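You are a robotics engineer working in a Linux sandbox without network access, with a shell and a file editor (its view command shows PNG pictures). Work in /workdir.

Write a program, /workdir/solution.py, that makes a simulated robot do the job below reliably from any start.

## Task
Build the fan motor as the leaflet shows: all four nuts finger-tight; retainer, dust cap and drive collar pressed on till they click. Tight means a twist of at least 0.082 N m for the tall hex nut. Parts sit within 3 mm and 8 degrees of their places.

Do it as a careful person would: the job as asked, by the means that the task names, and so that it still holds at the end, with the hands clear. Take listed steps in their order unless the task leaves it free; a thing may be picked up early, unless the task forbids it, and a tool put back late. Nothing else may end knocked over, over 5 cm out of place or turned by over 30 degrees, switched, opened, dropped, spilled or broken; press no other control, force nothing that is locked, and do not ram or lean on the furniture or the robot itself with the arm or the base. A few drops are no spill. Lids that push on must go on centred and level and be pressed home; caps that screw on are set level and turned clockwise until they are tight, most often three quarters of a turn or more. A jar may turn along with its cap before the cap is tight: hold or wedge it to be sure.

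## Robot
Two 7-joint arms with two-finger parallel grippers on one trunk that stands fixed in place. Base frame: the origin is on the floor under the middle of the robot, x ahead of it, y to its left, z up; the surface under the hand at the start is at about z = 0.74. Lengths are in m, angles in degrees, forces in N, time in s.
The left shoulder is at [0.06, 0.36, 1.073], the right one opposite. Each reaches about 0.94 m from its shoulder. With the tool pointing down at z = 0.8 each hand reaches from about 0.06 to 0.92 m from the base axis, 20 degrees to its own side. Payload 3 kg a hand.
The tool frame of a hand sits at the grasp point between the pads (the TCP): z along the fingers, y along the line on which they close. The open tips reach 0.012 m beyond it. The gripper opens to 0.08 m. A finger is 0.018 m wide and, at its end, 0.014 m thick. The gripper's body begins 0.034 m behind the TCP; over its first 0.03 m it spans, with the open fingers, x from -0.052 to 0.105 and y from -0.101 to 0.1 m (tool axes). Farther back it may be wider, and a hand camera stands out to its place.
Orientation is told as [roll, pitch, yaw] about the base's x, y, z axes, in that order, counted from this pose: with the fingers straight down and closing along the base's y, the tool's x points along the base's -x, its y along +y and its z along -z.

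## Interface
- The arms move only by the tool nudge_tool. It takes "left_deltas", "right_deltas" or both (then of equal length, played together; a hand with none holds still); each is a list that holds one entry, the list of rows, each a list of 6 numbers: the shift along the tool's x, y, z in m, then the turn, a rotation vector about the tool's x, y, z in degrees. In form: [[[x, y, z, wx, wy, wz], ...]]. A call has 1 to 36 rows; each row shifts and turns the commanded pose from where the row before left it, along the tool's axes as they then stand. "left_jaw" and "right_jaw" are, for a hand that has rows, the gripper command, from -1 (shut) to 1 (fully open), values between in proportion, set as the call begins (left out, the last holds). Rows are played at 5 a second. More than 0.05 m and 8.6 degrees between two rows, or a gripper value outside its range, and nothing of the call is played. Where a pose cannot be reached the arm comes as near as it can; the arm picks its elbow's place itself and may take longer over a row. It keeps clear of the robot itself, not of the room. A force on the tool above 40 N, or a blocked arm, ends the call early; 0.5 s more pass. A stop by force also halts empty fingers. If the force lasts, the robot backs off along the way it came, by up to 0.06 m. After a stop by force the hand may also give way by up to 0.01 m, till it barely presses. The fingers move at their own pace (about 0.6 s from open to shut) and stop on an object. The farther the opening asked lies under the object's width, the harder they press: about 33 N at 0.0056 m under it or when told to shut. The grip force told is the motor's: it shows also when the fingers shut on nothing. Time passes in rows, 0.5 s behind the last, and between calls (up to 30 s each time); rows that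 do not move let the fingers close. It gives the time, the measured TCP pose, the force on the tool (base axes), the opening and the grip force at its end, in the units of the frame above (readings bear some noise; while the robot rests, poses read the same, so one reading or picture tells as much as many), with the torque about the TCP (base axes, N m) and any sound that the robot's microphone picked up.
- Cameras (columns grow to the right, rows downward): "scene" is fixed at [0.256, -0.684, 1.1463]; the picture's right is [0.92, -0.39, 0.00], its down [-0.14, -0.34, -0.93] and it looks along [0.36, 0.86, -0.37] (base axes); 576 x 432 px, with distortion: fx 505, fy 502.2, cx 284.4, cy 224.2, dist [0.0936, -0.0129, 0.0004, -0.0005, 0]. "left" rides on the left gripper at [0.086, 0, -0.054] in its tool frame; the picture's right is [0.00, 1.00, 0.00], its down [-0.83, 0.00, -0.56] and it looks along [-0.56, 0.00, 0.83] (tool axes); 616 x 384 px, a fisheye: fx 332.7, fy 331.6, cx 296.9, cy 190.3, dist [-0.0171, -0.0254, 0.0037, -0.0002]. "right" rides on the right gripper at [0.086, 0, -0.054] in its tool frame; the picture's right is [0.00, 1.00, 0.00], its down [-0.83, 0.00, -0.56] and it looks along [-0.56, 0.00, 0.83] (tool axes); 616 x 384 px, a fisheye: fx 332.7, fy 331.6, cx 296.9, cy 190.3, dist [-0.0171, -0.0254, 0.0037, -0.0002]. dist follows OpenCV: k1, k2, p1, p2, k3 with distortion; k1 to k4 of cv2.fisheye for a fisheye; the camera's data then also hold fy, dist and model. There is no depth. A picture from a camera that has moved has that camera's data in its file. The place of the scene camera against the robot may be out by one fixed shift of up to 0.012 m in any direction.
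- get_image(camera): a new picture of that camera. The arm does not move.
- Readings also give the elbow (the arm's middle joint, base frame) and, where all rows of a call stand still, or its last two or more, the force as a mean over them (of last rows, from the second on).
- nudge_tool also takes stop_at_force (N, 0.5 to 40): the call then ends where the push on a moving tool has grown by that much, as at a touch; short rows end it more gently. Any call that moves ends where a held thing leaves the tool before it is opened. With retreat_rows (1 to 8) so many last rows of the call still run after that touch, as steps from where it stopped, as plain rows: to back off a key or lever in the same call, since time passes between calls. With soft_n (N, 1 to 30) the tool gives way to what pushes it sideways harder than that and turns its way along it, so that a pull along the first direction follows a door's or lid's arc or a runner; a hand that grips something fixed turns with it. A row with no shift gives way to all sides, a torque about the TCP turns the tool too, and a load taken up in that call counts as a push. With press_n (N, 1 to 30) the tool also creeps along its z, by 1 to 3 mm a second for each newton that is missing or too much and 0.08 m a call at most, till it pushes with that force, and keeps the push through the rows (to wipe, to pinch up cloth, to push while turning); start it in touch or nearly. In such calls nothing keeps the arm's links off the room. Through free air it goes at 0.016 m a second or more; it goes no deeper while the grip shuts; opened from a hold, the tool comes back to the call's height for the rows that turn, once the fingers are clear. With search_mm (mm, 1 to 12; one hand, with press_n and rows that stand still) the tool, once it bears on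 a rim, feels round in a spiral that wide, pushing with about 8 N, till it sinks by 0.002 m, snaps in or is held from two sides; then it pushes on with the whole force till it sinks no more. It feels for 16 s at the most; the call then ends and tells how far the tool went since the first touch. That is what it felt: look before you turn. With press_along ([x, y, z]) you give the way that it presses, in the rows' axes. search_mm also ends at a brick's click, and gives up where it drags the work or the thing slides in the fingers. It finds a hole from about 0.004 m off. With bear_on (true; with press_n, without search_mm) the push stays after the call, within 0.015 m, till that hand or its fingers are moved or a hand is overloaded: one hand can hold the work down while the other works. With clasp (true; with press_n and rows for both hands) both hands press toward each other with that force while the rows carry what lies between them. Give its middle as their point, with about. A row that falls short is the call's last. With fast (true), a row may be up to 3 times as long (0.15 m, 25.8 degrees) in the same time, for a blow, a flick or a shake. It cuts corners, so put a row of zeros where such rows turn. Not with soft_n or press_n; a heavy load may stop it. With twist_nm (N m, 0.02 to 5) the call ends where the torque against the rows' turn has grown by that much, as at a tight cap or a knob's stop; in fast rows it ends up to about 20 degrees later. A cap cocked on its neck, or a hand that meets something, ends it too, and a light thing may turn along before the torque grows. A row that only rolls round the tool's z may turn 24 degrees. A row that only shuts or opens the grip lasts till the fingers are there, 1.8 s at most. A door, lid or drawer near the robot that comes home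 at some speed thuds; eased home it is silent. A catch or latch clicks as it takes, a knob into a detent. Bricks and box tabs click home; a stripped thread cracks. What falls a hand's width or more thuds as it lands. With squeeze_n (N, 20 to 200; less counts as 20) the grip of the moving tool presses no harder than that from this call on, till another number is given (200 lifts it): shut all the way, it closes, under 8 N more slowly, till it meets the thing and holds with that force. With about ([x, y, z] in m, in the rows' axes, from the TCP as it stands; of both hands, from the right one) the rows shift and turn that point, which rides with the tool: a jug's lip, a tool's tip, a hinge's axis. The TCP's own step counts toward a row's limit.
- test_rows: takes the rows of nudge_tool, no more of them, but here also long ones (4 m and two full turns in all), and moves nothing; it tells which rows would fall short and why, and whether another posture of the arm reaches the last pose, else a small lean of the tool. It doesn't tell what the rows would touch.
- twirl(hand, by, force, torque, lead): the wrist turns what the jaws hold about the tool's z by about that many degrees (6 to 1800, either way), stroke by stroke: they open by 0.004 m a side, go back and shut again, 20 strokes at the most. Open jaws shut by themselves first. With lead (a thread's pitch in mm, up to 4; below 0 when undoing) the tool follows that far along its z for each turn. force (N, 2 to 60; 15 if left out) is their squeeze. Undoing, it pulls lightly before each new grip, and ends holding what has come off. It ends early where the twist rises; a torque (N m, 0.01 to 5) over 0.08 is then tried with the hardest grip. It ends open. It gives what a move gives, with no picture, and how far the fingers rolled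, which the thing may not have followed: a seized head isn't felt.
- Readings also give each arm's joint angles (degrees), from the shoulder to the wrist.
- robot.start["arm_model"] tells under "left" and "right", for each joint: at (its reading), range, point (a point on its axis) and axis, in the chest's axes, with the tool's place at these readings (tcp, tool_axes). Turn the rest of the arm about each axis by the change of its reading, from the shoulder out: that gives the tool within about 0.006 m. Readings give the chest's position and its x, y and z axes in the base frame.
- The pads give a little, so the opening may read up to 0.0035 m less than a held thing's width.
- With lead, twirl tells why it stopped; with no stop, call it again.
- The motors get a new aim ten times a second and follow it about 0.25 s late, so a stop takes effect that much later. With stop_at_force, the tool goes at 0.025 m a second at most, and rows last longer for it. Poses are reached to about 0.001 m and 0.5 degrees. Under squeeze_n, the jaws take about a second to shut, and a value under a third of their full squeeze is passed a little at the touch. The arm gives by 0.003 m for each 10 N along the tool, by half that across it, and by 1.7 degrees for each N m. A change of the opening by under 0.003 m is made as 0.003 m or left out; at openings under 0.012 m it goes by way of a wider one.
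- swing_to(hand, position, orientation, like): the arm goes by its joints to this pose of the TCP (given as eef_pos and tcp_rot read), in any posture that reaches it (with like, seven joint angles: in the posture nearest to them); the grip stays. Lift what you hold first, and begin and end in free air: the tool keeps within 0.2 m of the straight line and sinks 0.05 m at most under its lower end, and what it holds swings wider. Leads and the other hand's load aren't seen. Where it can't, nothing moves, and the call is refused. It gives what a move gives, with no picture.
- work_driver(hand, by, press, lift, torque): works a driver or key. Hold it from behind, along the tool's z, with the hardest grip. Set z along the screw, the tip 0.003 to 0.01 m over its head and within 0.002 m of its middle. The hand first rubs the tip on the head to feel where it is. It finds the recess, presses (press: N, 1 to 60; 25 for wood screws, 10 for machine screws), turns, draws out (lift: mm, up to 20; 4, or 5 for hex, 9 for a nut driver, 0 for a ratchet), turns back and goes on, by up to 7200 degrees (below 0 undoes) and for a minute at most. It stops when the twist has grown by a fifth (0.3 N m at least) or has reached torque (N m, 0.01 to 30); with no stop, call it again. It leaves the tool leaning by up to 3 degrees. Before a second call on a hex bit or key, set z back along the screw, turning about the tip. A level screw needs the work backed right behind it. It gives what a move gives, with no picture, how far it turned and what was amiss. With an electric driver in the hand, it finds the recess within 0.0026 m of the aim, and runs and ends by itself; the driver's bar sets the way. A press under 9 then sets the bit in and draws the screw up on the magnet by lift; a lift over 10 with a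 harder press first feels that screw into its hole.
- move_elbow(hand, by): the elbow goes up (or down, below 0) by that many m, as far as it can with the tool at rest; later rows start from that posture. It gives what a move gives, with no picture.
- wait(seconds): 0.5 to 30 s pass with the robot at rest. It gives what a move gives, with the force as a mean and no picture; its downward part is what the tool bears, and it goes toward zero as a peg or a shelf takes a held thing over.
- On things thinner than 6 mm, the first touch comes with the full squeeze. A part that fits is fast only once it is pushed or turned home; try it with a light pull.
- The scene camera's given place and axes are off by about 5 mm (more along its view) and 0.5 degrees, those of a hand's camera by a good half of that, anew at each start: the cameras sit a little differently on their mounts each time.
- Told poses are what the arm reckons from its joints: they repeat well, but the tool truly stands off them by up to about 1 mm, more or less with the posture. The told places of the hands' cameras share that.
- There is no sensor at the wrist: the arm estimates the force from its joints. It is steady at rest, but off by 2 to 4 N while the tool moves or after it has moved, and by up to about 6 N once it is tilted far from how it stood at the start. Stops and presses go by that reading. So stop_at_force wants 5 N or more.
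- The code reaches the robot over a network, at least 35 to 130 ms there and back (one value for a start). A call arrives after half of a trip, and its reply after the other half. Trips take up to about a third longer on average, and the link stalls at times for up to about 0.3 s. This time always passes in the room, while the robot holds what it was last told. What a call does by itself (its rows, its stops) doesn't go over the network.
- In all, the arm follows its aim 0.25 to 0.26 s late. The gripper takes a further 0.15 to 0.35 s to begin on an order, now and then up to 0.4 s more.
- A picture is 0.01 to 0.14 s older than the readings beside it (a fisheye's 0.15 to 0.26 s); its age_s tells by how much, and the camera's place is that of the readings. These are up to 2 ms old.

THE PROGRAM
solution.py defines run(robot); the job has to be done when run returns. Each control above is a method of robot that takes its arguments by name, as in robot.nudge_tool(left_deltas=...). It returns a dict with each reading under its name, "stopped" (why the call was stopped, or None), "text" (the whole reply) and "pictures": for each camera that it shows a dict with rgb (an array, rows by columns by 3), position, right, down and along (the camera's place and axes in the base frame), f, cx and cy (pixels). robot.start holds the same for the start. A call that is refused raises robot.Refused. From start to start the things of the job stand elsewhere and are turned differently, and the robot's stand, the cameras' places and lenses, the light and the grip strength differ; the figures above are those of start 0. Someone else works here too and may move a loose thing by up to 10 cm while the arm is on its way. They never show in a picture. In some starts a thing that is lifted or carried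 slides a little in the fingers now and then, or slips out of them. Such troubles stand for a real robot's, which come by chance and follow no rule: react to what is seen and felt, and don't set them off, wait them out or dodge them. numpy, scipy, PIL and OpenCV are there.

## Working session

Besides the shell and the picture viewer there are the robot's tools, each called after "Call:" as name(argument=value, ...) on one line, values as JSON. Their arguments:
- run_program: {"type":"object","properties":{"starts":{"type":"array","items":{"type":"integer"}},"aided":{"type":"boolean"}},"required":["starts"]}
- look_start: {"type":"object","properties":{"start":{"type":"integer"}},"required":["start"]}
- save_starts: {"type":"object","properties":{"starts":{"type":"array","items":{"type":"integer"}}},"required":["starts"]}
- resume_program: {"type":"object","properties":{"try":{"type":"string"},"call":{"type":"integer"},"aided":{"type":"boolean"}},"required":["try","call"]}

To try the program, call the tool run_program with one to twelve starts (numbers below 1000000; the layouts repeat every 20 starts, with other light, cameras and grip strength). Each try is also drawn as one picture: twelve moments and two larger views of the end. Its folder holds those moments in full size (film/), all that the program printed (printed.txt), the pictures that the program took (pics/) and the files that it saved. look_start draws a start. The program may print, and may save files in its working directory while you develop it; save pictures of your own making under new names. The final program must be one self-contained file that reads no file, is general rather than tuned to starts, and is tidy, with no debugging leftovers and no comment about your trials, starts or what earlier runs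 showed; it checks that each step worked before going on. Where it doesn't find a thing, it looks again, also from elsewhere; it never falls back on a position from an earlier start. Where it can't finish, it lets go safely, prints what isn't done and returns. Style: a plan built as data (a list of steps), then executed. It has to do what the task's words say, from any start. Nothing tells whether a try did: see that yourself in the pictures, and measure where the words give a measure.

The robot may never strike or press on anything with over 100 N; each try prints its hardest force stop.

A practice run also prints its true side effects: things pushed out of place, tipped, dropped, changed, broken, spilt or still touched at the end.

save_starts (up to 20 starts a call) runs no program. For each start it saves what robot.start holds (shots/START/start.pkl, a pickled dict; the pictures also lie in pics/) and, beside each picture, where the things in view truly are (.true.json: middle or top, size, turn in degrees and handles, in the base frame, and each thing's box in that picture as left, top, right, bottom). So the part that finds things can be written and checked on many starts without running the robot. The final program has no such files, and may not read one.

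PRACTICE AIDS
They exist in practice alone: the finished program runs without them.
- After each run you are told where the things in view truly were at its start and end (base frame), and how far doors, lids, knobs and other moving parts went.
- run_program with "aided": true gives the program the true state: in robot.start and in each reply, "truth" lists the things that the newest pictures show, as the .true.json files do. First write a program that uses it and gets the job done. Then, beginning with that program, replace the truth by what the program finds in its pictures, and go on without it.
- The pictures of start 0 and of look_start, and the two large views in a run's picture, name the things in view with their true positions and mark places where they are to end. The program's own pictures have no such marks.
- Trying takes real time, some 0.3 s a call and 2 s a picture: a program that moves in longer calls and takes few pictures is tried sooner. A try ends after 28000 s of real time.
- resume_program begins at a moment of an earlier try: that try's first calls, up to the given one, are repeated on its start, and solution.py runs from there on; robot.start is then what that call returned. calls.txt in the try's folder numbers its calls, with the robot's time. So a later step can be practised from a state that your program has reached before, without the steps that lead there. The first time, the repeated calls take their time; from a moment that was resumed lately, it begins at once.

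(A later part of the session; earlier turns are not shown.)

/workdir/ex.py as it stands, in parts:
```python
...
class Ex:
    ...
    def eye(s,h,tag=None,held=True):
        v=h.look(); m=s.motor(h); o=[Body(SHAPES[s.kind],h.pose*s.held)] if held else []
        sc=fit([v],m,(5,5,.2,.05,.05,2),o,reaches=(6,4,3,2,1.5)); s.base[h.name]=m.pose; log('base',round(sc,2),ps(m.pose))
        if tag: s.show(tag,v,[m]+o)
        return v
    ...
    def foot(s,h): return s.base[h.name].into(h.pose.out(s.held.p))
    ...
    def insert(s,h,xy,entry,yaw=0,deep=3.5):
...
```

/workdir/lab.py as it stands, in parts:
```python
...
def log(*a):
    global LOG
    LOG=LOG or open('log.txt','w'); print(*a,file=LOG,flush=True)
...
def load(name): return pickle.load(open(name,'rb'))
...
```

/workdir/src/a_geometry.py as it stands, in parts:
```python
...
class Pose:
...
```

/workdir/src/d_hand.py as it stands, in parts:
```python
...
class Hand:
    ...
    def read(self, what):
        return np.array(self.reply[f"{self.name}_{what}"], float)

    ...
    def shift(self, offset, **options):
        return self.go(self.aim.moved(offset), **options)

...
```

```bash
cd /workdir; grep -v '^ #\|^base\|^settle' runs/010_start0/log.txt; grep -a 'sound\|click\|jaw.: -0.44\|hardest' runs/010_start0/log.txt | cut -c1-330 | head
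```

```text
pick bush 0.8 [530.4  106.03 747.98] r[ 0.   -0.01  0.  ] in hand [-0.24  0.03 20.12]
held 0.85 [-0.24  0.   20.12] -> [-0.31 -0.22 20.19] [-0.01 -0.58 -0.  ]
PECK [0 0] from [-0.1  -0.25 10.55] to [-0.2  -0.26  5.24] F [-0.7  1.8 -1.2]
down False foot [-0.2  -0.16  5.14]
placed bush 0.91 [-0.15 -0.01  5.49] r[ 0.16 -0.44  0.  ]
SAVED s1 27
pick felt ring 0.64 [535.57   0.03 748.1 ] r[-0.  0.  0.] in hand [-0.4  -0.37 14.9 ]
held 0.86 [-0.4  0.  14.9] -> [-0.44 -0.28 15.03] [ 0.02  0.16 -0.  ]
PECK [0 0] from [-0.26  0.02 20.17] to [-0.15  0.41 15.27] F [0.4 0.7 1.5]
down True foot [-0.24 -0.1  10.57]
placed felt ring 0.83 [0.4  0.04 8.54] r[ 0.18  0.84 -0.  ]
SAVED s2 51
pick retainer 0.68 [584.28 312.03 748.59] r[-0.    0.01 -0.  ] in hand [-0.28 -0.07 16.41]
held 0.66 [-0.28  0.   16.41] -> [-0.13 -0.22 16.51] [0.03 0.35 0.  ]
PECK [0 0] from [-0.1  -0.52 20.7 ] to [ 0.7  -0.42 15.6 ] F [0.4 0.4 1.7]
down False foot [ 0.7  -0.63 13.3 ]
SAVED s3a 78
press [-0.5  -0.18 13.04] [-0.6  0.2  5.4]
press [-0.17 -0.41 12.94] [-2.1  1.  11.2]
press [-0.07 -0.51 12.94] [-3.9  2.  15.4]
press [ 0.33 -0.51 12.45] [-5.8  2.7 18.7]
up [-0.96  0.02 13.74] [-0.5  0.8  1.2]
placed retainer 0.78 [ 0.18  0.24 11.55] r[-0.64  0.85 -0.  ]
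SAVED s3 88
pick stator 0.7 [478.84 180.12 747.94] r[  0.01   0.08 -27.22] in hand [-0.25  0.03 26.06]
held 0.78 [-0.25  0.   26.06] -> [-0.41  0.06 26.14] [-0.25  0.25  0.13]
PECK [0 0] from [-0.35  0.14 68.86] to [-0.43  0.42 62.26] F [-0.3  0.5  0.6]
SAVED s4a 110
down False foot [ 0.4   0.73 16.16]
placed stator 0.92 [-0.11  0.3  15.55] r[-0.38 -0.05 -0.  ]
SAVED s4 115
pick rotor 0.78 [741.81 182.01 748.37] r[ 0.   -0.07  0.  ] in hand [ 0.09  0.07 95.93]
held 0.73 [ 0.09  0.   95.93] -> [ 0.03 -0.07 95.96] [ 0.   -0.15 -0.  ]
down True foot [-0.49 -0.13 23.57]
PECK [0 0] from [-0.19  0.07 22.57] to [-0.08 -0.03 17.67] F [ 0.8 -0.7 -1.2]
PECK [0 0] from [-0.55 -0.33 19.77] to [-0.84 -0.43 14.77] F [-0.3  0.4  0.5]
down False foot [-0.42 -0.22  5.57]
placed rotor 0.7 [ 0.02 -0.3   3.27] r[0.09 0.55 0.  ]
SAVED s5 148
 #34 r  [535.2, 0.4, 763.1] [0.0, 0.1, 0.0] F [1.4, -0.2, 1.2] Mz 0.14 o 22.4 1.0 {'right_jaw': -0.44} 
```

View /workdir/runs/010_start0/o.png

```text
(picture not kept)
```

```bash
cd /workdir; grep -a '^ #\(7[6-9]\|8[0-6]\) ' runs/010_start0/log.txt | cut -c1-200
cat > solution.py <<'EOF'
import sys
sys.path.insert(0,'/workdir')
from ex import *
def run(robot):
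    e=Ex(robot,'/workdir/runs/010_start0/s3a.pkl'); L,R=e.H['left'],e.H['right']
    e.kind='retainer'; e.held=Pose([-0.13,-0.22,16.51],FINGERS_DOWN)
    for k in range(8):
        L.shift(vec(z=-2),pace=.7,rest=2); log('press',e.foot(L),L.read('contact_force'),L.reply['text'].split('chest axes')[-1][60:])
        if L.read('contact_force')[2]>32 or L.reply['stopped']: break
    L.shift(vec(z=2*k+1),pace=1,rest=2); log('up',e.foot(L),L.read('contact_force')); e.eye(L,'after')
    L.shift(vec(z=3),pace=1,rest=2); log('up',e.foot(L),L.read('contact_force')); e.eye(L,'after')
EOF
```

```text
 #76 l  [636.9, 99.8, 785.3] [0.0, 0.0, 0.0] F [-0.8, 0.2, 0.0] Mz -0.13 o 28.0 33.2  
 #77 l  [637.7, 99.9, 780.2] [0.0, 0.0, 0.0] F [-0.4, 0.6, 1.7] Mz -0.07 o 28.0 33.2  
 #78 l  [637.7, 99.7, 777.9] [0.0, 0.0, 0.0] F [-0.5, 0.7, 2.1] Mz 0.01 o 28.0 32.7 {'stop_at_force': 5} ["stopped in row 8 (left hand): the force on the tool changed by as much as was asked; the comm
 #80 l  [637.5, 99.7, 777.7] [0.0, -0.2, 0.0] F [-0.6, 0.2, 5.4] Mz 0.01 o 28.0 33.2  
 #81 l  [637.8, 99.5, 777.6] [-0.1, -0.3, 0.0] F [-2.1, 1.0, 11.2] Mz 0.0 o 28.0 32.6  
 #82 l  [637.9, 99.4, 777.6] [-0.1, -0.3, 0.0] F [-3.9, 2.0, 15.4] Mz 0.0 o 28.0 33.8  
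 #83 l  [638.3, 99.4, 777.1] [-0.1, -0.3, 0.0] F [-5.8, 2.7, 18.7] Mz -0.02 o 28.0 33.0  
 #84 l  [637.1, 99.9, 778.4] [0.0, 0.0, 0.0] F [-0.5, 0.8, 1.2] Mz -0.11 o 28.0 32.7  
 #85 l  [637.1, 99.9, 778.5] [0.0, 0.0, 0.0] F [-0.6, 0.8, 1.4] Mz -0.11 o 35.0 0.1 {'left_jaw': -0.12} 
 #86 l  [636.9, 100.1, 786.1] [0.0, 0.0, 0.0] F [-1.6, 0.4, 0.9] Mz -0.33 o 35.0 0.1  
```

Call:
resume_program(try="runs/010_start0", call=78)

```text
start 0: the program crashed; ended at 122 s after 0 calls; force stops 0; side effects: mo retainer is still touched; picture: runs/011_start0/film.png
truly, at the start (base frame, m): bronze bush middle [0.531, 0.106, 0.755], turned -109.0 degrees; felt ring middle [0.57, 0.469, 0.752], turned 71.0 degrees; bronze bush middle [0.652, -0.132, 0.755], turned -32.0 degrees; felt ring middle [0.536, 0.0, 0.752], turned -35.0 degrees; wound stator middle [0.479, 0.18, 0.765], turned 153.0 degrees; motor rotor middle [0.742, 0.182, 0.801], turned 45.0 degrees; thrust washer middle [0.497, 0.4, 0.757], turned -90.0 degrees; shaft spacer middle [0.642, 0.199, 0.755], turned -176.0 degrees; front end bell middle [0.627, -0.05, 0.762], turned -90.0 degrees; stud sleeve middle [0.673, 0.007, 0.757], turned -103.0 degrees; stud sleeve middle [0.428, 0.006, 0.757], turned -77.0 degrees; stud sleeve middle [0.567, -0.216, 0.757], turned 98.0 degrees; stud sleeve middle [0.702, 0.105, 0.757], turned -39.0 degrees; bush retainer middle [0.585, 0.312, 0.753], turned 135.0 degrees; tall hex nut middle [0.599, -0.249, 0.754], turned -146.0 degrees; tall hex nut middle [0.533, -0.19, 0.754], turned 160.0 degrees
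truly, at the end (base frame, m): bronze bush middle [0.638, 0.1, 0.76], turned -111.0 degrees; felt ring middle [0.57, 0.469, 0.752], turned 71.0 degrees; bronze bush middle [0.652, -0.132, 0.755], turned -32.0 degrees; felt ring middle [0.639, 0.1, 0.761], turned -33.0 degrees; wound stator middle [0.479, 0.18, 0.765], turned 153.0 degrees; motor rotor middle [0.742, 0.182, 0.801], turned 45.0 degrees; thrust washer middle [0.497, 0.4, 0.757], turned -90.0 degrees; shaft spacer middle [0.642, 0.199, 0.755], turned -176.0 degrees; front end bell middle [0.627, -0.05, 0.762], turned -90.0 degrees; stud sleeve middle [0.673, 0.007, 0.757], turned -103.0 degrees; stud sleeve middle [0.428, 0.006, 0.757], turned -77.0 degrees; stud sleeve middle [0.567, -0.216, 0.757], turned 98.0 degrees; stud sleeve middle [0.702, 0.105, 0.757], turned -39.0 degrees; bush retainer middle [0.639, 0.1, 0.766], turned 135.0 degrees; tall hex nut middle [0.599, -0.249, 0.754], turned -146.0 degrees; tall hex nut middle [0.533, -0.19, 0.754], turned 160.0 degrees
Traceback (most recent call last):
  File "solution.py", line 5, in run
    e=Ex(robot,'/workdir/runs/010_start0/s3a.pkl'); L,R=e.H['left'],e.H['right']
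  File "/workdir/ex.py", line 7, in __init__
    s.robot=robot=Tap(robot); s.H={n:Hand(robot,n) for n in('left','right')}; s.ims=[]; s.lab=[]
                                     ~~~~^^^^^^^^^
  File "/workdir/src/d_hand.py", line 9, in __init__
    picture = robot.start["pictures"][name]
              ~~~~~~~~~~~~~~~~~~~~~~~^^^^^^
KeyError: 'left'
```

```bash
cd /workdir; cut -c1-250 runs/011_start0/log.txt | grep -v '^ #'
```

```text
cut: runs/011_start0/log.txt: No such file or directory
```

```bash
cd /workdir && ls && wc -l src/* lab.py ex.py solution.py && cat src/a_geometry.py src/b_shapes.py
```

```text
__pycache__
dev.py
ex.py
fit.py
lab.py
m1.py
m2.py
m3.py
m4.py
pics
runs
shots
solution.py
src
start0
v
x.pkl
  167 src/a_geometry.py
   36 src/b_shapes.py
  134 src/c_vision.py
   60 src/d_hand.py
   41 lab.py
   84 ex.py
   11 solution.py
  533 total
import cv2
import numpy as np
from scipy.spatial.transform import Rotation

# ---------------------------------------------------------------- geometry (mm, degrees)

UP = np.array([0.0, 0.0, 1.0])
FINGERS_DOWN = np.diag([-1.0, 1.0, -1.0])


def vec(x=0.0, y=0.0, z=0.0):
    return np.array([x, y, z], float)


def unit(v):
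    return v / (np.linalg.norm(v, axis=-1, keepdims=True) + 1e-12)


def turn(x=0.0, y=0.0, z=0.0):
    """The matrix of a rotation vector."""
    return Rotation.from_rotvec([x, y, z], degrees=True).as_matrix()


def rotvec(R):
    return Rotation.from_matrix(R).as_rotvec(degrees=True)


def wrap(angle, period=360.0):
    return (angle + period / 2) % period - period / 2


def heading(v):
    return np.degrees(np.arctan2(v[1], v[0]))


def tool(yaw, lean=0.0):
    """Tool axes with the fingers down; a positive lean lifts the camera's side."""
    return turn(z=yaw) @ turn(y=lean) @ FINGERS_DOWN


class Pose:
    def __init__(self, p=(0, 0, 0), R=None):
        self.p = np.array(p, float)
        self.R = np.eye(3) if R is None else np.array(R, float)

    def __mul__(self, other):
        return Pose(self.out(other.p), self.R @ other.R)

    def inverse(self):
        return Pose(-self.R.T @ self.p, self.R.T)

    def out(self, points):
        return np.asarray(points, float) @ self.R.T + self.p

    def into(self, points):
        return (np.asarray(points, float) - self.p) @ self.R

    def moved(self, shift):
        return Pose(self.p + shift, self.R)

    @property
    def yaw(self):
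        return heading(self.R[:, 1]) - 90

    @property
    def tilt(self):
        return np.degrees(np.arccos(np.clip(self.R[2, 2], -1, 1)))


def circle(radius, count, x=0.0, y=0.0):
    a = np.arange(count) * 2 * np.pi / count
    return np.c_[x + radius * np.cos(a), y + radius * np.sin(a)]


class Prism:
    """A convex outline with round holes, drawn out from z0 to z1.

    `show` names the edges that a camera can rely on: t(op), b(ottom), s(ides), h(oles).
    """

    def __init__(self, outline, z0, z1, holes=(), show="tbsh"):
        self.outline, self.z0, self.z1, self.holes, self.show = np.array(outline, float), z0, z1, holes, show
        along = np.roll(self.outline, -1, 0) - self.outline
        self.normals = unit(np.c_[along[:, 1], -along[:, 0]])
        self.limits = (self.normals * self.outline).sum(1)
        loops = [(self.outline, z) for key, z in (("t", z1), ("b", z0)) if key in show]
        loops += [(circle(r, 24, x, y), z1) for x, y, r in holes if "h" in show]
        self.rim = [self._sample(*loop) for loop in loops]

    @staticmethod
    def _sample(outline, z):
        """Points along a loop, each with its direction."""
        points, directions = [], []
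        for before, a, b in zip(np.roll(outline, 1, 0), outline, np.roll(outline, -1, 0)):
            length = np.linalg.norm(b - a)
            if length < 4:
                points.append(a)
                directions.append(b - before)
            else:
                count = int(max(5, length / 3))
                points += [a + (b - a) * (k + 1) / (count + 1) for k in range(count)]
                directions += [b - a] * count
        return np.c_[points, np.full(len(points), z), unit(np.array(directions)), np.zeros(len(points))]

    def edges(self, eye):
        """Rows of point and direction on the edges, as they lie for a camera at eye."""
        rows = list(self.rim)
        if "s" in self.show:
            middle, spokes = self.outline.mean(0) - eye[:2], self.outline - eye[:2]
            bearing = np.arctan2(middle[0] * spokes[:, 1] - middle[1] * spokes[:, 0], spokes @ middle)
            heights = np.linspace(self.z0, self.z1, int(np.clip((self.z1 - self.z0) / 1.5, 2, 16)) + 2)[1:-1]
            for corner in self.outline[[bearing.argmin(), bearing.argmax()]]:
                rows.append(np.array([[*corner, z, 0, 0, 1] for z in heights]))
        return rows

    def blocks(self, points, eye, skin=0.15):
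        """Which of the lines from points to eye run through the solid."""
        ray = eye - points
        ray[np.abs(ray) < 1e-9] = 1e-9
        a, b = (self.z0 + skin - points[:, 2]) / ray[:, 2], (self.z1 - skin - points[:, 2]) / ray[:, 2]
        rate = ray[:, :2] @ self.normals.T
        cross = (self.limits - skin - points[:, :2] @ self.normals.T) / np.where(rate == 0, 1e-9, rate)
        enter = np.maximum(np.maximum(np.minimum(a, b), 0), np.where(rate < 0, cross, -1).max(1))
        leave = np.minimum(np.minimum(np.maximum(a, b), 1), np.where(rate >= 0, cross, 2).min(1))
        hit = leave > enter
        for x, y, r in self.holes:
            ends = [np.hypot(*(points[:, :2] + ray[:, :2] * t[:, None] - (x, y)).T) for t in (enter, leave)]
            hit &= np.maximum(*ends) > r + skin
        return hit


def tube(radius, z0, z1, bore=0.0, at=(0.0, 0.0), show="tbsh"):
    return Prism(circle(radius, 40, *at), z0, z1, [(*at, bore)] if bore else (), show)


def slab(half_x, half_y, corner, z0, z1, holes=(), show="tbsh"):
    arc = np.linspace(0, np.pi / 2, 5)
    outline = [(sx * (half_x - corner) + corner * np.cos(a + k * np.pi / 2),
                sy * (half_y - corner) + corner * np.sin(a + k * np.pi / 2))
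               for k, (sx, sy) in enumerate(((1, 1), (-1, 1), (-1, -1), (1, -1))) for a in arc]
    return Prism(outline, z0, z1, holes, show)


def box(x0, x1, y0, y1, z0, z1, show=""):
    (x0, x1), (y0, y1) = sorted((x0, x1)), sorted((y0, y1))
    return Prism([(x1, y1), (x0, y1), (x0, y0), (x1, y0)], z0, z1, show=show)


class Body:
    """Prisms at a pose."""

    def __init__(self, prisms, pose):
        self.prisms, self.pose = prisms, pose

    def hides(self, points, eye, skin=0.15):
        points, eye = self.pose.into(points), self.pose.into(eye)
        hidden = np.zeros(len(points), bool)
        for prism in self.prisms:
            hidden |= prism.blocks(points, eye, skin)
        return hidden

    def edges(self, eye):
        """The points and directions of the edges that the body doesn't hide itself."""
        rows = np.vstack([row for prism in self.prisms for row in prism.edges(self.pose.into(eye))])
        points = self.pose.out(rows[:, :3])
        seen = ~self.hides(points, eye)
        return points[seen], rows[seen, 3:] @ self.pose.R.T
# ---------------------------------------------------------------- the shapes of the motor and the hand

STUD_PITCH, STUD_TOP, SHAFT_LENGTH = 23.2, 75.6, 107.0
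STUDS = [(x * STUD_PITCH, y * STUD_PITCH) for x, y in ((1, 1), (-1, -1), (1, -1), (-1, 1))]
TIP = 12.0  # how far the fingertips reach beyond the TCP


def seat(floor):
    """The ring that holds a bush and its felt ring, on a plate whose top is at floor."""
    return [tube(14.9, floor, floor + 6.4, 12.3, show="b"), tube(12.3, floor, floor + 3.4, 7.3, show="")]


SHAPES = {
    "base": [slab(29.2, 58.3, 6.4, 0, 4.7, [(0, 47.1, 3.05), (0, -47.1, 3.05)], "th"), *seat(4.7),
             *[tube(5.8, 4.7, 23.2, at=at, show="ts") for at in STUDS],
             *[tube(2.5, 23.2, STUD_TOP, at=at, show="") for at in STUDS]],
    "bush": [tube(7.0, 0.4, 13.5, 4.1)],
    "felt ring": [tube(11.6, 0.5, 8.6, 7.4)],
    "retainer": [tube(14.85, 0.3, 9.6, 5.05)],
    "stator": [slab(29.15, 29.15, 6.2, 8.3, 25.8, [(*at, 2.7) for at in STUDS]), tube(26, 25.8, 33.5, 17.5, show="")],
    "rotor": [tube(16.3, 20.5, 35.7), tube(4.0, 0, 20.5, show="s"), tube(3.95, 35.7, SHAFT_LENGTH - 0.9, show="ts")],
    "washer": [tube(9.4, 0.3, 3.4, 4.4)],
    "spacer": [tube(7.0, 0.4, 13.1, 4.4)],
    "sleeve": [tube(5.9, 0.4, 18.4, 2.75)],
    "bell": [slab(29.2, 29.2, 6.2, 0, 4.9, [(*at, 2.75) for at in STUDS], "tbh"), *seat(4.9)],
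    "nut": [Prism(circle(7.05, 6), 0, 12.0, [(0, 0, 2.55)])],
    "cap": [tube(14.85, 0.5, 9.6, 4.7)],
    "collar": [tube(9.95, 0.4, 9.1, 4.2)],
}


def finger_shapes(opening):
    """The two fingers in tool axes."""
    gap = opening / 2
    return [shape for side in (-1, 1) for shape in (box(-9, 9, side * gap, side * (gap + 14.5), -10, TIP),
                                                    box(-10.5, 10.5, side * (gap + 4), side * (gap + 27), -36, -10))]
```

```bash
cd /workdir && cat src/c_vision.py src/d_hand.py
```

```text
# ---------------------------------------------------------------- pictures, and fitting shapes to them

class View:
    """A picture of a hand camera, placed by the hand's pose and the camera's mount."""

    def __init__(self, picture, hand):
        self.rgb, self.hand, self.tcp = picture["rgb"], hand, hand.pose
        self.focal = np.array([picture["f"], picture["fy"]], float)
        self.centre = np.array([picture["cx"], picture["cy"]], float)
        self.dist = np.array(picture["dist"], float)
        self.fingers = Body(finger_shapes(hand.opening), self.tcp)
        self.tones = cv2.GaussianBlur(np.sqrt(self.rgb.astype(np.float32) + 8), (0, 0), 0.7)

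    @property
    def camera(self):
        return self.tcp * self.hand.mount

    def project(self, points):
        local = self.camera.into(points)
        radius = np.hypot(local[..., 0], local[..., 1]) + 1e-9
        angle = np.minimum(np.arctan2(radius, local[..., 2]), 1.4)
        bent = angle * np.polyval([*self.dist[::-1], 1], angle ** 2)
        return local[..., :2] * (bent / radius)[..., None] * self.focal + self.centre

    def rays(self, pixels):
        flat = (np.asarray(pixels, float) - self.centre) / self.focal
        bent = np.linalg.norm(flat, axis=-1, keepdims=True) + 1e-9
        angle = bent
        for _ in range(8):
            angle = np.minimum(bent / np.polyval([*self.dist[::-1], 1], angle ** 2), 1.4)
        return np.concatenate([flat / bent * np.sin(angle), np.cos(angle)], -1) @ self.camera.R.T

    def on_level(self, pixels, z):
        rays, eye = self.rays(pixels), self.camera.p
        return eye + rays * (z - eye[2]) / np.minimum(rays[..., 2:], -0.05)

    def holds(self, pixels, border=4):
        size = np.array(self.rgb.shape[1::-1])
        inside = ((pixels > border) & (pixels < size - 1 - border)).all(-1)
        return inside & (np.linalg.norm((pixels - self.centre) / self.focal, axis=-1) < 0.93)

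    def outline(self, body, others=()):
        """The body's edge points in sight: in space, in the picture, and their normals there."""
        eye = self.camera.p
        points, directions = body.edges(eye)
        pixels = self.project(points)
        seen = self.holds(pixels)
        for other in (self.fingers, *others):
            seen &= ~other.hides(points, eye, skin=-0.4)
        along = unit(self.project(points + 0.1 * directions) - pixels)
        return points[seen], pixels[seen], np.c_[-along[:, 1], along[:, 0]][seen]

    def steps(self, pixels, normals):
        """How sharply the colour changes across the normals at these pixels."""
        along = np.stack([-normals[..., 1], normals[..., 0]], -1)
        change = sum(sample(self.tones, pixels + k * along + normals / 2)
                     - sample(self.tones, pixels + k * along - normals / 2) for k in (-1, 0, 1))
        return np.linalg.norm(change, axis=-1) / 3

    def nearest_edges(self, pixels, normals, reach):
        """How far along each normal the likeliest edge lies, and how clear it is (0 to 1)."""
        offsets = np.arange(-reach, reach + 0.01, 0.25)
        steps = self.steps(pixels[:, None] + offsets[:, None] * normals[:, None], normals[:, None])
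        left, middle, right = steps[:, :-2], steps[:, 1:-1], steps[:, 2:]
        peaks = middle * ((middle >= left) & (middle >= right))
        best = np.arange(len(pixels)), (peaks * np.exp(-(offsets[1:-1] / reach) ** 2)).argmax(1)
        fine = (left - right)[best] / np.minimum(2 * (left - 2 * middle + right)[best], -1e-6)
        return offsets[1:-1][best[1]] + 0.25 * np.clip(fine, -1, 1), np.clip((peaks[best] - 0.1) / 0.4, 0, 1)


def sample(image, pixels):
    grid = pixels.reshape(len(pixels), -1, 2).astype(np.float32)
    values = cv2.remap(image, grid[..., 0], grid[..., 1], cv2.INTER_LINEAR, borderMode=cv2.BORDER_REPLICATE)
    return values.reshape(pixels.shape[:-1] + image.shape[2:])


def sweep(views, body, shifts, others=()):
    """Move the body by the one of these shifts that lays its edges best on the pictures' edges."""
    total, count = np.zeros(len(shifts)), 1
    for view in views:
        points, _, normals = view.outline(body, others)
        if len(points):
            every = len(points) // 120 + 1
            points, normals = points[::every], normals[::every]
            pixels = view.project(shifts[:, None] + points)
            steps = view.steps(pixels, normals[None])
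            total += (steps / (steps + 0.4)).sum(1)
            count += len(points)
    body.pose = body.pose.moved(shifts[total.argmax()])
    return total.max() / count


def grid(reach, step, first=(1, 0, 0), second=(0, 1, 0)):
    ticks = np.arange(-round(reach / step), round(reach / step) + 1) * step
    return np.array([a * np.array(first) + b * np.array(second) for a in ticks for b in ticks], float)


def fit(views, body, sigma, others=(), reaches=(4, 3, 2, 1.5), axes=np.eye(3), guess=None, mount=None):
    """Bring the body's edges onto the pictures' edges; give the share of them that is met.

    sigma tells how far the pose may stray from guess: three shifts, then three turns, in `axes`.
    With mount (six such figures), the mount of the views' camera is fitted too.
    """
    guess, hand, share = guess or body.pose, views[0].hand, 0.0
    stiffness = 0.6 / np.r_[sigma, mount if mount else []]
    for reach in reaches:
        slopes, misses, clear = [], [], []
        for view in views:
            points, pixels, normals = view.outline(body, others)
            if not len(points):
                continue
            miss, weight = view.nearest_edges(pixels, normals, reach + 0.25)
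            pull = np.stack([((view.project(points + 0.01 * e) - pixels) * normals).sum(1) / 0.01 for e in np.eye(3)], 1)
            columns = [pull @ axes, np.radians(np.cross(points - body.pose.p, pull)) @ axes]
            if mount:
                columns += [-pull @ view.tcp.R, -np.radians(np.cross(points - view.camera.p, pull)) @ view.tcp.R]
            slopes.append(np.hstack(columns))
            misses.append(miss)
            clear.append(weight)
        if not slopes:
            return 0.0
        slopes, misses, clear = np.vstack(slopes), np.concatenate(misses), np.concatenate(clear)
        strayed = np.r_[(body.pose.p - guess.p) @ axes, rotvec(body.pose.R @ guess.R.T) @ axes]
        if mount:
            strayed = np.r_[strayed, hand.mount.p - hand.told_mount.p, rotvec(hand.mount.R @ hand.told_mount.R.T)]
        step = np.zeros(len(strayed))
        for _ in range(8):
            weighted = slopes.T * (clear / (1 + ((misses - slopes @ step) / (reach / 3)) ** 2))
            step = np.linalg.solve(weighted @ slopes + np.diag(stiffness ** 2), weighted @ misses - stiffness ** 2 * strayed)
        body.pose = Pose(body.pose.p + axes @ step[:3], turn(*axes @ step[3:6]) @ body.pose.R)
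        if mount:
            hand.mount = Pose(hand.mount.p + step[6:9], turn(*step[9:]) @ hand.mount.R)
        share = float(np.mean(np.minimum(2 * clear, 1) * (np.abs(misses - slopes @ step) < 0.8)))
    return share
# ---------------------------------------------------------------- one arm with its gripper and camera

class Hand:
    MAX_ROWS = 36

    def __init__(self, robot, name):
        self.robot, self.name, self.reply = robot, name, robot.start
        self.aim = self.pose
        picture = robot.start["pictures"][name]
        axes = Rotation.from_matrix(np.c_[picture["right"], picture["down"], picture["along"]]).as_matrix()
        self.told_mount = self.pose.inverse() * Pose(1000 * np.array(picture["position"]), axes)
        self.mount = self.told_mount

    def read(self, what):
        return np.array(self.reply[f"{self.name}_{what}"], float)

    @property
    def pose(self):
        R = Rotation.from_euler("xyz", self.read("tcp_rot"), degrees=True).as_matrix()
        return Pose(1000 * self.read("eef_pos"), R @ FINGERS_DOWN)

    @property
    def opening(self):
        return 1000 * float(self.read("opening"))

    def rows(self, start, goal, pace):
        """Even steps from start to goal, as nudge_tool takes them."""
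        shift, spin = goal.p - start.p, rotvec(start.R.T @ goal.R)
        count = int(max(1, np.ceil(np.linalg.norm(shift) / pace), np.ceil(np.linalg.norm(spin) / 8)))
        return [[*map(float, shift @ start.R @ turn(*spin * k / count) / count / 1000), *map(float, spin / count)]
                for k in range(count)]

    def play(self, rows, opening=None, **options):
        """Play rows till they end or something stops them; tell whether they ended."""
        if opening is not None:
            options[f"{self.name}_jaw"] = float(np.clip(opening / 40 - 1, -1, 1))
        for first in range(0, len(rows), self.MAX_ROWS):
            self.reply = self.robot.nudge_tool(**{f"{self.name}_deltas": [rows[first:first + self.MAX_ROWS]]}, **options)
            if self.reply["stopped"]:
                return False
        return True

    def go(self, *goals, pace=35.0, rest=0, **options):
        """Pass through the goals at pace mm a row, then stand still for `rest` rows."""
        rows = [row for start, goal in zip((self.aim, *goals), goals) for row in self.rows(start, goal, pace)]
        ended = self.play(rows + [[0.0] * 6] * rest, **options)
        self.aim = goals[-1] if goals else self.aim
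        if not ended or "press_n" in options or "out of reach" in self.reply["text"]:
            strayed = np.linalg.norm(rotvec(self.pose.R @ self.aim.R.T)) > 1
            self.aim = Pose(self.pose.p, self.pose.R if strayed else self.aim.R)
        return ended

    def shift(self, offset, **options):
        return self.go(self.aim.moved(offset), **options)

    def jaws(self, opening, **options):
        self.go(rest=4, opening=opening, **options)

    def look(self):
        return View(self.robot.get_image(camera=self.name)["pictures"][self.name], self)
```

```bash
cd /workdir && cat lab.py ex.py solution.py
```

```text
"""development helpers (not part of the solution)"""
import glob,pickle,time,os,sys,json
for f in sorted(glob.glob('/workdir/src/*.py')): exec(compile(open(f).read(),f,'exec'))
np.set_printoptions(precision=2,suppress=True,linewidth=200)
LOG=None
def log(*a):
    global LOG
    LOG=LOG or open('log.txt','w'); print(*a,file=LOG,flush=True)
class Tap:
    """logs every call"""
    def __init__(s,r): s.r=r; s.start=r.start; s.Refused=r.Refused; s.n=0; s.t0=time.time()
    def __getattr__(s,name):
        def f(**k):
            r=getattr(s.r,name)(**k); s.n+=1
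            if name not in('get_image','test_rows'):
                for h in('left','right'):
                    if h+'_deltas' in k or k.get('hand')==h:
                        o={a:(round(b,2) if isinstance(b,float) else b) for a,b in k.items() if not a.endswith('deltas') and a!='hand'}
                        ex=[(a+': '+str(v))[:200] for a,v in r.items() if not a.startswith(('left_','right_','chest')) and a not in('t','text','stopped','truth','pictures') and 'joints allow' not in a]
                        log(' #%d'%s.n,h[0],name if name!='nudge_tool' else '',np.round(np.array(r[h+'_eef_pos'])*1000,1).tolist(),r[h+'_tcp_rot'],'F',r[h+'_contact_force'],'Mz',r[h+'_moment'][2],'o',round(r[h+'_opening']*1000,1),r[h+'_finger_force'],o or '',ex or '')
            return r
        return f
def overlay(view,bodies,others=(),r=None,size=400,at=None):
    uv=np.vstack([view.outline(b,[o for o in list(others)+list(bodies) if o is not b])[1] for b in bodies]) if bodies else np.zeros((0,2))
    if at is not None: m=np.round(view.project(at))
    elif len(uv): m=np.round((uv.min(0)+uv.max(0))/2)
    else: m=np.array([308,192.]); r=r or 190
    r=r or int((uv.max(0)-uv.min(0)).max()/2+12)
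    im=cv2.getRectSubPix(np.ascontiguousarray(view.rgb),(2*r+1,2*r+1),(float(m[0]),float(m[1])))
    im=cv2.resize((255*(im/255.)**.7).astype(np.uint8),(size,size),interpolation=cv2.INTER_CUBIC); k=size/(2*r+1)
    for u in ((uv-m+r+.5)*k-.5): cv2.circle(im,(int(round(u[0])),int(round(u[1]))),1,(255,0,255),-1)
    return np.ascontiguousarray(im[::-1,::-1])
from dev import sheet
def dump(name,obj): pickle.dump(obj,open(name,'wb'))
def load(name): return pickle.load(open(name,'rb'))
def _gs(s): d=dict(s.__dict__); d.pop('robot',None); d['reply']={k:v for k,v in d['reply'].items() if k!='pictures'}; return d
Hand.__getstate__=_gs
def _vg(s): d=dict(s.__dict__); d.pop('tones',None); return d
def _vs(s,d): s.__dict__.update(d); s.tones=cv2.GaussianBlur(np.sqrt(s.rgb.astype(np.float32)+8),(0,0),0.7)
View.__getstate__=_vg; View.__setstate__=_vs
def ps(p): return f'{p.p} r{rotvec(p.R)}'
from lab import *
PARK={'left':Pose([450,480,1000],tool(0)),'right':Pose([450,-400,1000],tool(0))}
# kind: width, tips above own foot, entry height, seated height
P={'bush':(14,8.3),'felt ring':(23.2,3),'retainer':(30,4),'stator':(58.3,14),'rotor':(8,85),'washer':(19,-1),'spacer':(14,5),'sleeve':(12,9),'bell':(58.4,-1),'nut':(12.2,5),'cap':(30,4),'collar':(20,3)}
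class Ex:
    def __init__(s,robot,state):
        s.robot=robot=Tap(robot); s.H={n:Hand(robot,n) for n in('left','right')}; s.ims=[]; s.lab=[]
        st=load(state); s.keep=[]
        if 'left' in st: st=dict(H=st,base={n:Pose([636.8,100.2,747.8]) for n in st},built=[])
        for n,h in s.H.items(): h.mount=st['H'][n].mount; h.told_mount=st['H'][n].told_mount
        s.base=st['base']; s.built=st['built']
    def save(s,name):
        dump(name+'.pkl',dict(H=s.H,base=s.base,built=s.built)); log('SAVED',name,s.robot.n)
    def show(s,tag,v,bodies,**k):
        s.ims.append(overlay(v,bodies,size=330,**k)); s.lab.append(tag); sheet(s.ims,6,'o.png',1,s.lab); s.keep.append((tag,v,[Body(b.prisms,b.pose) for b in bodies])); dump('views.pkl',s.keep)
    def park(s,h): h.go(Pose([*h.aim.p[:2],930],h.aim.R),PARK[h.name])
    def motor(s,h):
        pr=list(SHAPES['base'])
        for kind,at in s.built:
            for q in SHAPES[kind]:
                pr.append(Prism(q.outline+at[:2],q.z0+at[2],q.z1+at[2],[(x+at[0],y+at[1],r) for x,y,r in q.holes],q.show if kind in('stator','bell') else ''))
        return Body(pr,s.base[h.name])
    def settle(s,h,goal,tol=0.3,tries=4):
        h.go(goal.moved(vec(z=3)),goal,rest=2,pace=20)
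        for k in range(tries):
            e=goal.p-h.pose.p
            if np.hypot(*e[:2])<tol: break
            a=h.aim.moved(e*[.8,.8,0]); h.go(a.moved(vec(z=2)),a,rest=2)
        log('settle',k,goal.p-h.pose.p)
    def pick(s,h,kind,p,yaw=0,pyaw=0):
        w,tips=P[kind]; b=Body(SHAPES[kind],Pose(p,turn(z=pyaw))); R=tool(yaw)
        grasp=lambda: Pose(b.pose.p+vec(z=tips+TIP),R)
        A=grasp().moved(R@vec(-45,0,-55))
        h.go(Pose([*h.aim.p[:2],900],h.aim.R),Pose([*A.p[:2],max(900,A.p[2])],R),A,rest=3,opening=min(80,w+20)); a=h.look()
        sweep([a],b,grid(8,.7)); g=b.pose; sig=(5,5,1,.05,.05,5 if kind in('nut','stator','bell') else .01)
        fit([a],b,(5,5,.05)+sig[3:])
        if kind in('nut','stator','bell'): R=tool(yaw+wrap(b.pose.yaw-yaw,60 if kind=='nut' else 90))
        h.go(grasp().moved(vec(z=40))); s.settle(h,grasp(),tol=.4,tries=2); v=h.look()
        sc=fit([a,v],b,sig,guess=g); log('pick',kind,round(sc,2),ps(b.pose),'in hand',h.pose.into(b.pose.p))
        if abs(h.pose.into(b.pose.p)[0])>.4: s.settle(h,grasp())
        held=h.pose.inverse()*b.pose; held.p[1]=0
        h.jaws(22.3 if kind=='felt ring' else 0); h.shift(vec(z=45),rest=3,pace=15); c=h.look()
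        b.pose=h.pose*held; sc=fit([c],b,(1,1,.15,.3,1,1 if sig[5]>1 else .01),axes=h.pose.R); n=h.pose.inverse()*b.pose
        log('held',round(sc,2),held.p,'->',n.p,rotvec(n.R@held.R.T)); s.show(kind+' held',c,[b])
        s.kind=kind; s.held=n
    def eye(s,h,tag=None,held=True):
        v=h.look(); m=s.motor(h); o=[Body(SHAPES[s.kind],h.pose*s.held)] if held else []
        sc=fit([v],m,(5,5,.2,.05,.05,2),o,reaches=(6,4,3,2,1.5)); s.base[h.name]=m.pose; log('base',round(sc,2),ps(m.pose))
        if tag: s.show(tag,v,[m]+o)
        return v
    def goal(s,h,at,yaw):
        B=s.base[h.name]; R=tool(B.yaw+yaw); return Pose(B.p+turn(z=B.yaw)@np.array(at,float)-R@s.held.p,R)
    def over(s,h,xy,entry,yaw=0,high=90):
        g=s.goal(h,[*xy,high],yaw); z=max(g.p[2],h.aim.p[2],900)
        h.go(Pose([*h.aim.p[:2],z],h.aim.R),Pose([*g.p[:2],z],g.R),g,rest=3); s.eye(h)
        s.settle(h,s.goal(h,[*xy,high-5],yaw),tol=.5)
        h.go(s.goal(h,[*xy,entry+4],yaw),rest=3,pace=10); s.eye(h,s.kind+' over')
        s.settle(h,s.goal(h,[*xy,entry+1.5],yaw),tol=.25)
    def foot(s,h): return s.base[h.name].into(h.pose.out(s.held.p))
    def down(s,h,z,force=5,pace=.7):
        ok=h.shift(vec(z=z-s.foot(h)[2]),pace=pace,stop_at_force=force); log('down',ok,'foot',s.foot(h)); return ok
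    def release(s,h,at,extra=5):
        w=P[s.kind][0]; h.jaws(min(80,w+extra)); h.shift(vec(z=8),pace=4); B=s.base[h.name]
        h.go(Pose([*h.aim.p[:2],max(h.aim.p[2]+35,860)],h.aim.R),rest=3,pace=15); v=s.eye(h,held=False)
        b=Body(SHAPES[s.kind],s.base[h.name]*Pose(at)); m=s.motor(h)
        sc=fit([v],b,(.3,.3,3,1,1,.01),[m]); log('placed',s.kind,round(sc,2),ps(s.base[h.name].inverse()*b.pose)); s.show(s.kind+' placed',v,[b],others=[m],r=70)
        s.built.append((s.kind,np.array(at,float)))
    def probe(s,h,xy,entry,offs,deep=3.5,yaw=0):
        for d in offs:
            t=np.array(xy)+d
            s.settle(h,s.goal(h,[*t,entry+1.5],yaw),tol=.25,tries=1); f0=s.foot(h); F0=h.read('contact_force')
            a=h.aim; h.shift(vec(z=-1.5-deep),pace=.7,rest=2); f1=s.foot(h); F=h.read('contact_force')-F0
            h.go(a.moved(vec(z=2.5)),pace=1.5,rest=2); B=s.base[h.name]; v=s.eye(h)
            b=Body(SHAPES[s.kind],h.pose*s.held); fit([v],b,(1,1,.15,.3,1,.01),axes=h.pose.R)
            log('PROBE',d,'from',f0-[*xy,0],'to',f1-[*xy,0],'F',F,'base moved',(s.base[h.name].p-B.p)[:2],'held',h.pose.into(b.pose.p))

    def insert(s,h,xy,entry,yaw=0,deep=3.5):
        for d in [(0,0)]+[tuple(c) for c in circle(.7,6)]:
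            t=np.array(xy)+d
            s.settle(h,s.goal(h,[*t,entry+1.5],yaw),tol=.25,tries=2); f0=s.foot(h); F0=h.read('contact_force')
            a=h.aim; h.shift(vec(z=entry-deep-f0[2]),pace=.7,rest=2); f1=s.foot(h); F=h.read('contact_force')-F0
            log('PECK',np.array(d),'from',f0-[*xy,0],'to',f1-[*xy,0],'F',F)
            if f1[2]<entry-deep+1.4: return True
            h.go(a,pace=1.5)
import sys
sys.path.insert(0,'/workdir')
from ex import *
def run(robot):
    e=Ex(robot,'/workdir/runs/010_start0/s3a.pkl'); L,R=e.H['left'],e.H['right']
    e.kind='retainer'; e.held=Pose([-0.13,-0.22,16.51],FINGERS_DOWN)
    for k in range(8):
        L.shift(vec(z=-2),pace=.7,rest=2); log('press',e.foot(L),L.read('contact_force'),L.reply['text'].split('chest axes')[-1][60:])
        if L.read('contact_force')[2]>32 or L.reply['stopped']: break
    L.shift(vec(z=2*k+1),pace=1,rest=2); log('up',e.foot(L),L.read('contact_force')); e.eye(L,'after')
    L.shift(vec(z=3),pace=1,rest=2); log('up',e.foot(L),L.read('contact_force')); e.eye(L,'after')
```

```bash
cd /workdir && python - <<'E'
import re
s=open('lab.py').read()
s=s.replace("s.r=r; s.start=r.start; s.Refused=r.Refused; s.n=0; s.t0=time.time()","""
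        s.r=r; s.start=dict(r.start); s.Refused=r.Refused; s.n=0; s.t0=time.time()
        if 'left' not in s.start.get('pictures',{}): s.start['pictures']=load('/workdir/shots/0/start.pkl')['pictures']""")
open('lab.py','w').write(s)
E
sed -n 9,16p lab.py; cat runs/010_start0/calls.txt | sed -n 70,90p; cat dev.py | head -40
```

```text
class Tap:
    """logs every call"""
    def __init__(s,r): 
        s.r=r; s.start=dict(r.start); s.Refused=r.Refused; s.n=0; s.t0=time.time()
        if 'left' not in s.start.get('pictures',{}): s.start['pictures']=load('/workdir/shots/0/start.pkl')['pictures']
    def __getattr__(s,name):
        def f(**k):
            r=getattr(s.r,name)(**k); s.n+=1
70 108.1 s nudge_tool
71 109.5 s nudge_tool
72 111.0 s nudge_tool
73 112.4 s nudge_tool
74 113.9 s nudge_tool
75 115.4 s nudge_tool
76 116.8 s nudge_tool
77 119.5 s nudge_tool
78 121.8 s nudge_tool
79 121.9 s get_image
80 123.9 s nudge_tool
81 125.7 s nudge_tool
82 127.6 s nudge_tool
83 129.4 s nudge_tool
84 132.5 s nudge_tool
85 134.3 s nudge_tool
86 135.4 s nudge_tool
87 137.6 s nudge_tool
88 137.8 s get_image
89 141.0 s nudge_tool
90 141.1 s get_image
import numpy as np, cv2, json
from scipy.spatial.transform import Rotation as Rot
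R0=np.diag([-1.,1.,-1.])
def rpy2R(r): return Rot.from_euler('xyz',r,degrees=True).as_matrix()@R0
def R2rpy(R): return Rot.from_matrix(R@R0.T).as_euler('xyz',degrees=True)
def loadcam(p):
    c=json.load(open(p.replace('.png','.json')))
    for k in ('position','right','down','along','dist'): c[k]=np.array(c[k],float)
    c['rgb']=cv2.imread(p)[:,:,::-1].copy()
    return c
def axes(c):
    A=np.array([c['right'],c['down'],c['along']],float)
    u,s,v=np.linalg.svd(A); return u@v
def project(c,P):
    P=np.asarray(P,float); q=(P-c['position'])@axes(c).T
    x,y,z=q[...,0],q[...,1],q[...,2]; d=c['dist']
    if c['model']=='fisheye':
        r=np.hypot(x,y)+1e-12; t=np.arctan2(r,z); t2=t*t
        s=t*(1+t2*(d[0]+t2*(d[1]+t2*(d[2]+t2*d[3]))))/r
        u,v=x*s,y*s
    else:
        x=x/z;y=y/z;r2=x*x+y*y;k=1+r2*(d[0]+r2*(d[1]+r2*d[4]))
        u=x*k+2*d[2]*x*y+d[3]*(r2+2*x*x); v=y*k+d[2]*(r2+2*y*y)+2*d[3]*x*y
    return np.stack([c['f']*u+c['cx'],c['fy']*v+c['cy']],-1)
def rays(c,uv):
    uv=np.asarray(uv,float); K=np.array([[c['f'],0,c['cx']],[0,c['fy'],c['cy']],[0,0,1]])
    f=cv2.fisheye.undistortPoints if c['model']=='fisheye' else cv2.undistortPoints
    n=f(uv.reshape(-1,1,2),K,np.array(c['dist'],float)).reshape(-1,2)
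    d=np.c_[n,np.ones(len(n))]@axes(c); d/=np.linalg.norm(d,axis=1)[:,None]
    return d.reshape(uv.shape[:-1]+(3,))
def onplane(c,uv,z):
    d=rays(c,uv); return c['position']+d*((z-c['position'][2])/d[...,2])[...,None]
class Bot:
    def __init__(s,robot):
        s.r=robot; s.last=robot.start
    def pose(s,h): return np.array(s.last[h+'_eef_pos']),rpy2R(s.last[h+'_tcp_rot'])
    def call(s,name,**k):
        s.last=getattr(s.r,name)(**k); return s.last
    def rows(s,h,p,R,step=0.04,turn=8,nmin=1):
        p0,Ra=s.pose(h); p=np.array(p,float)
```

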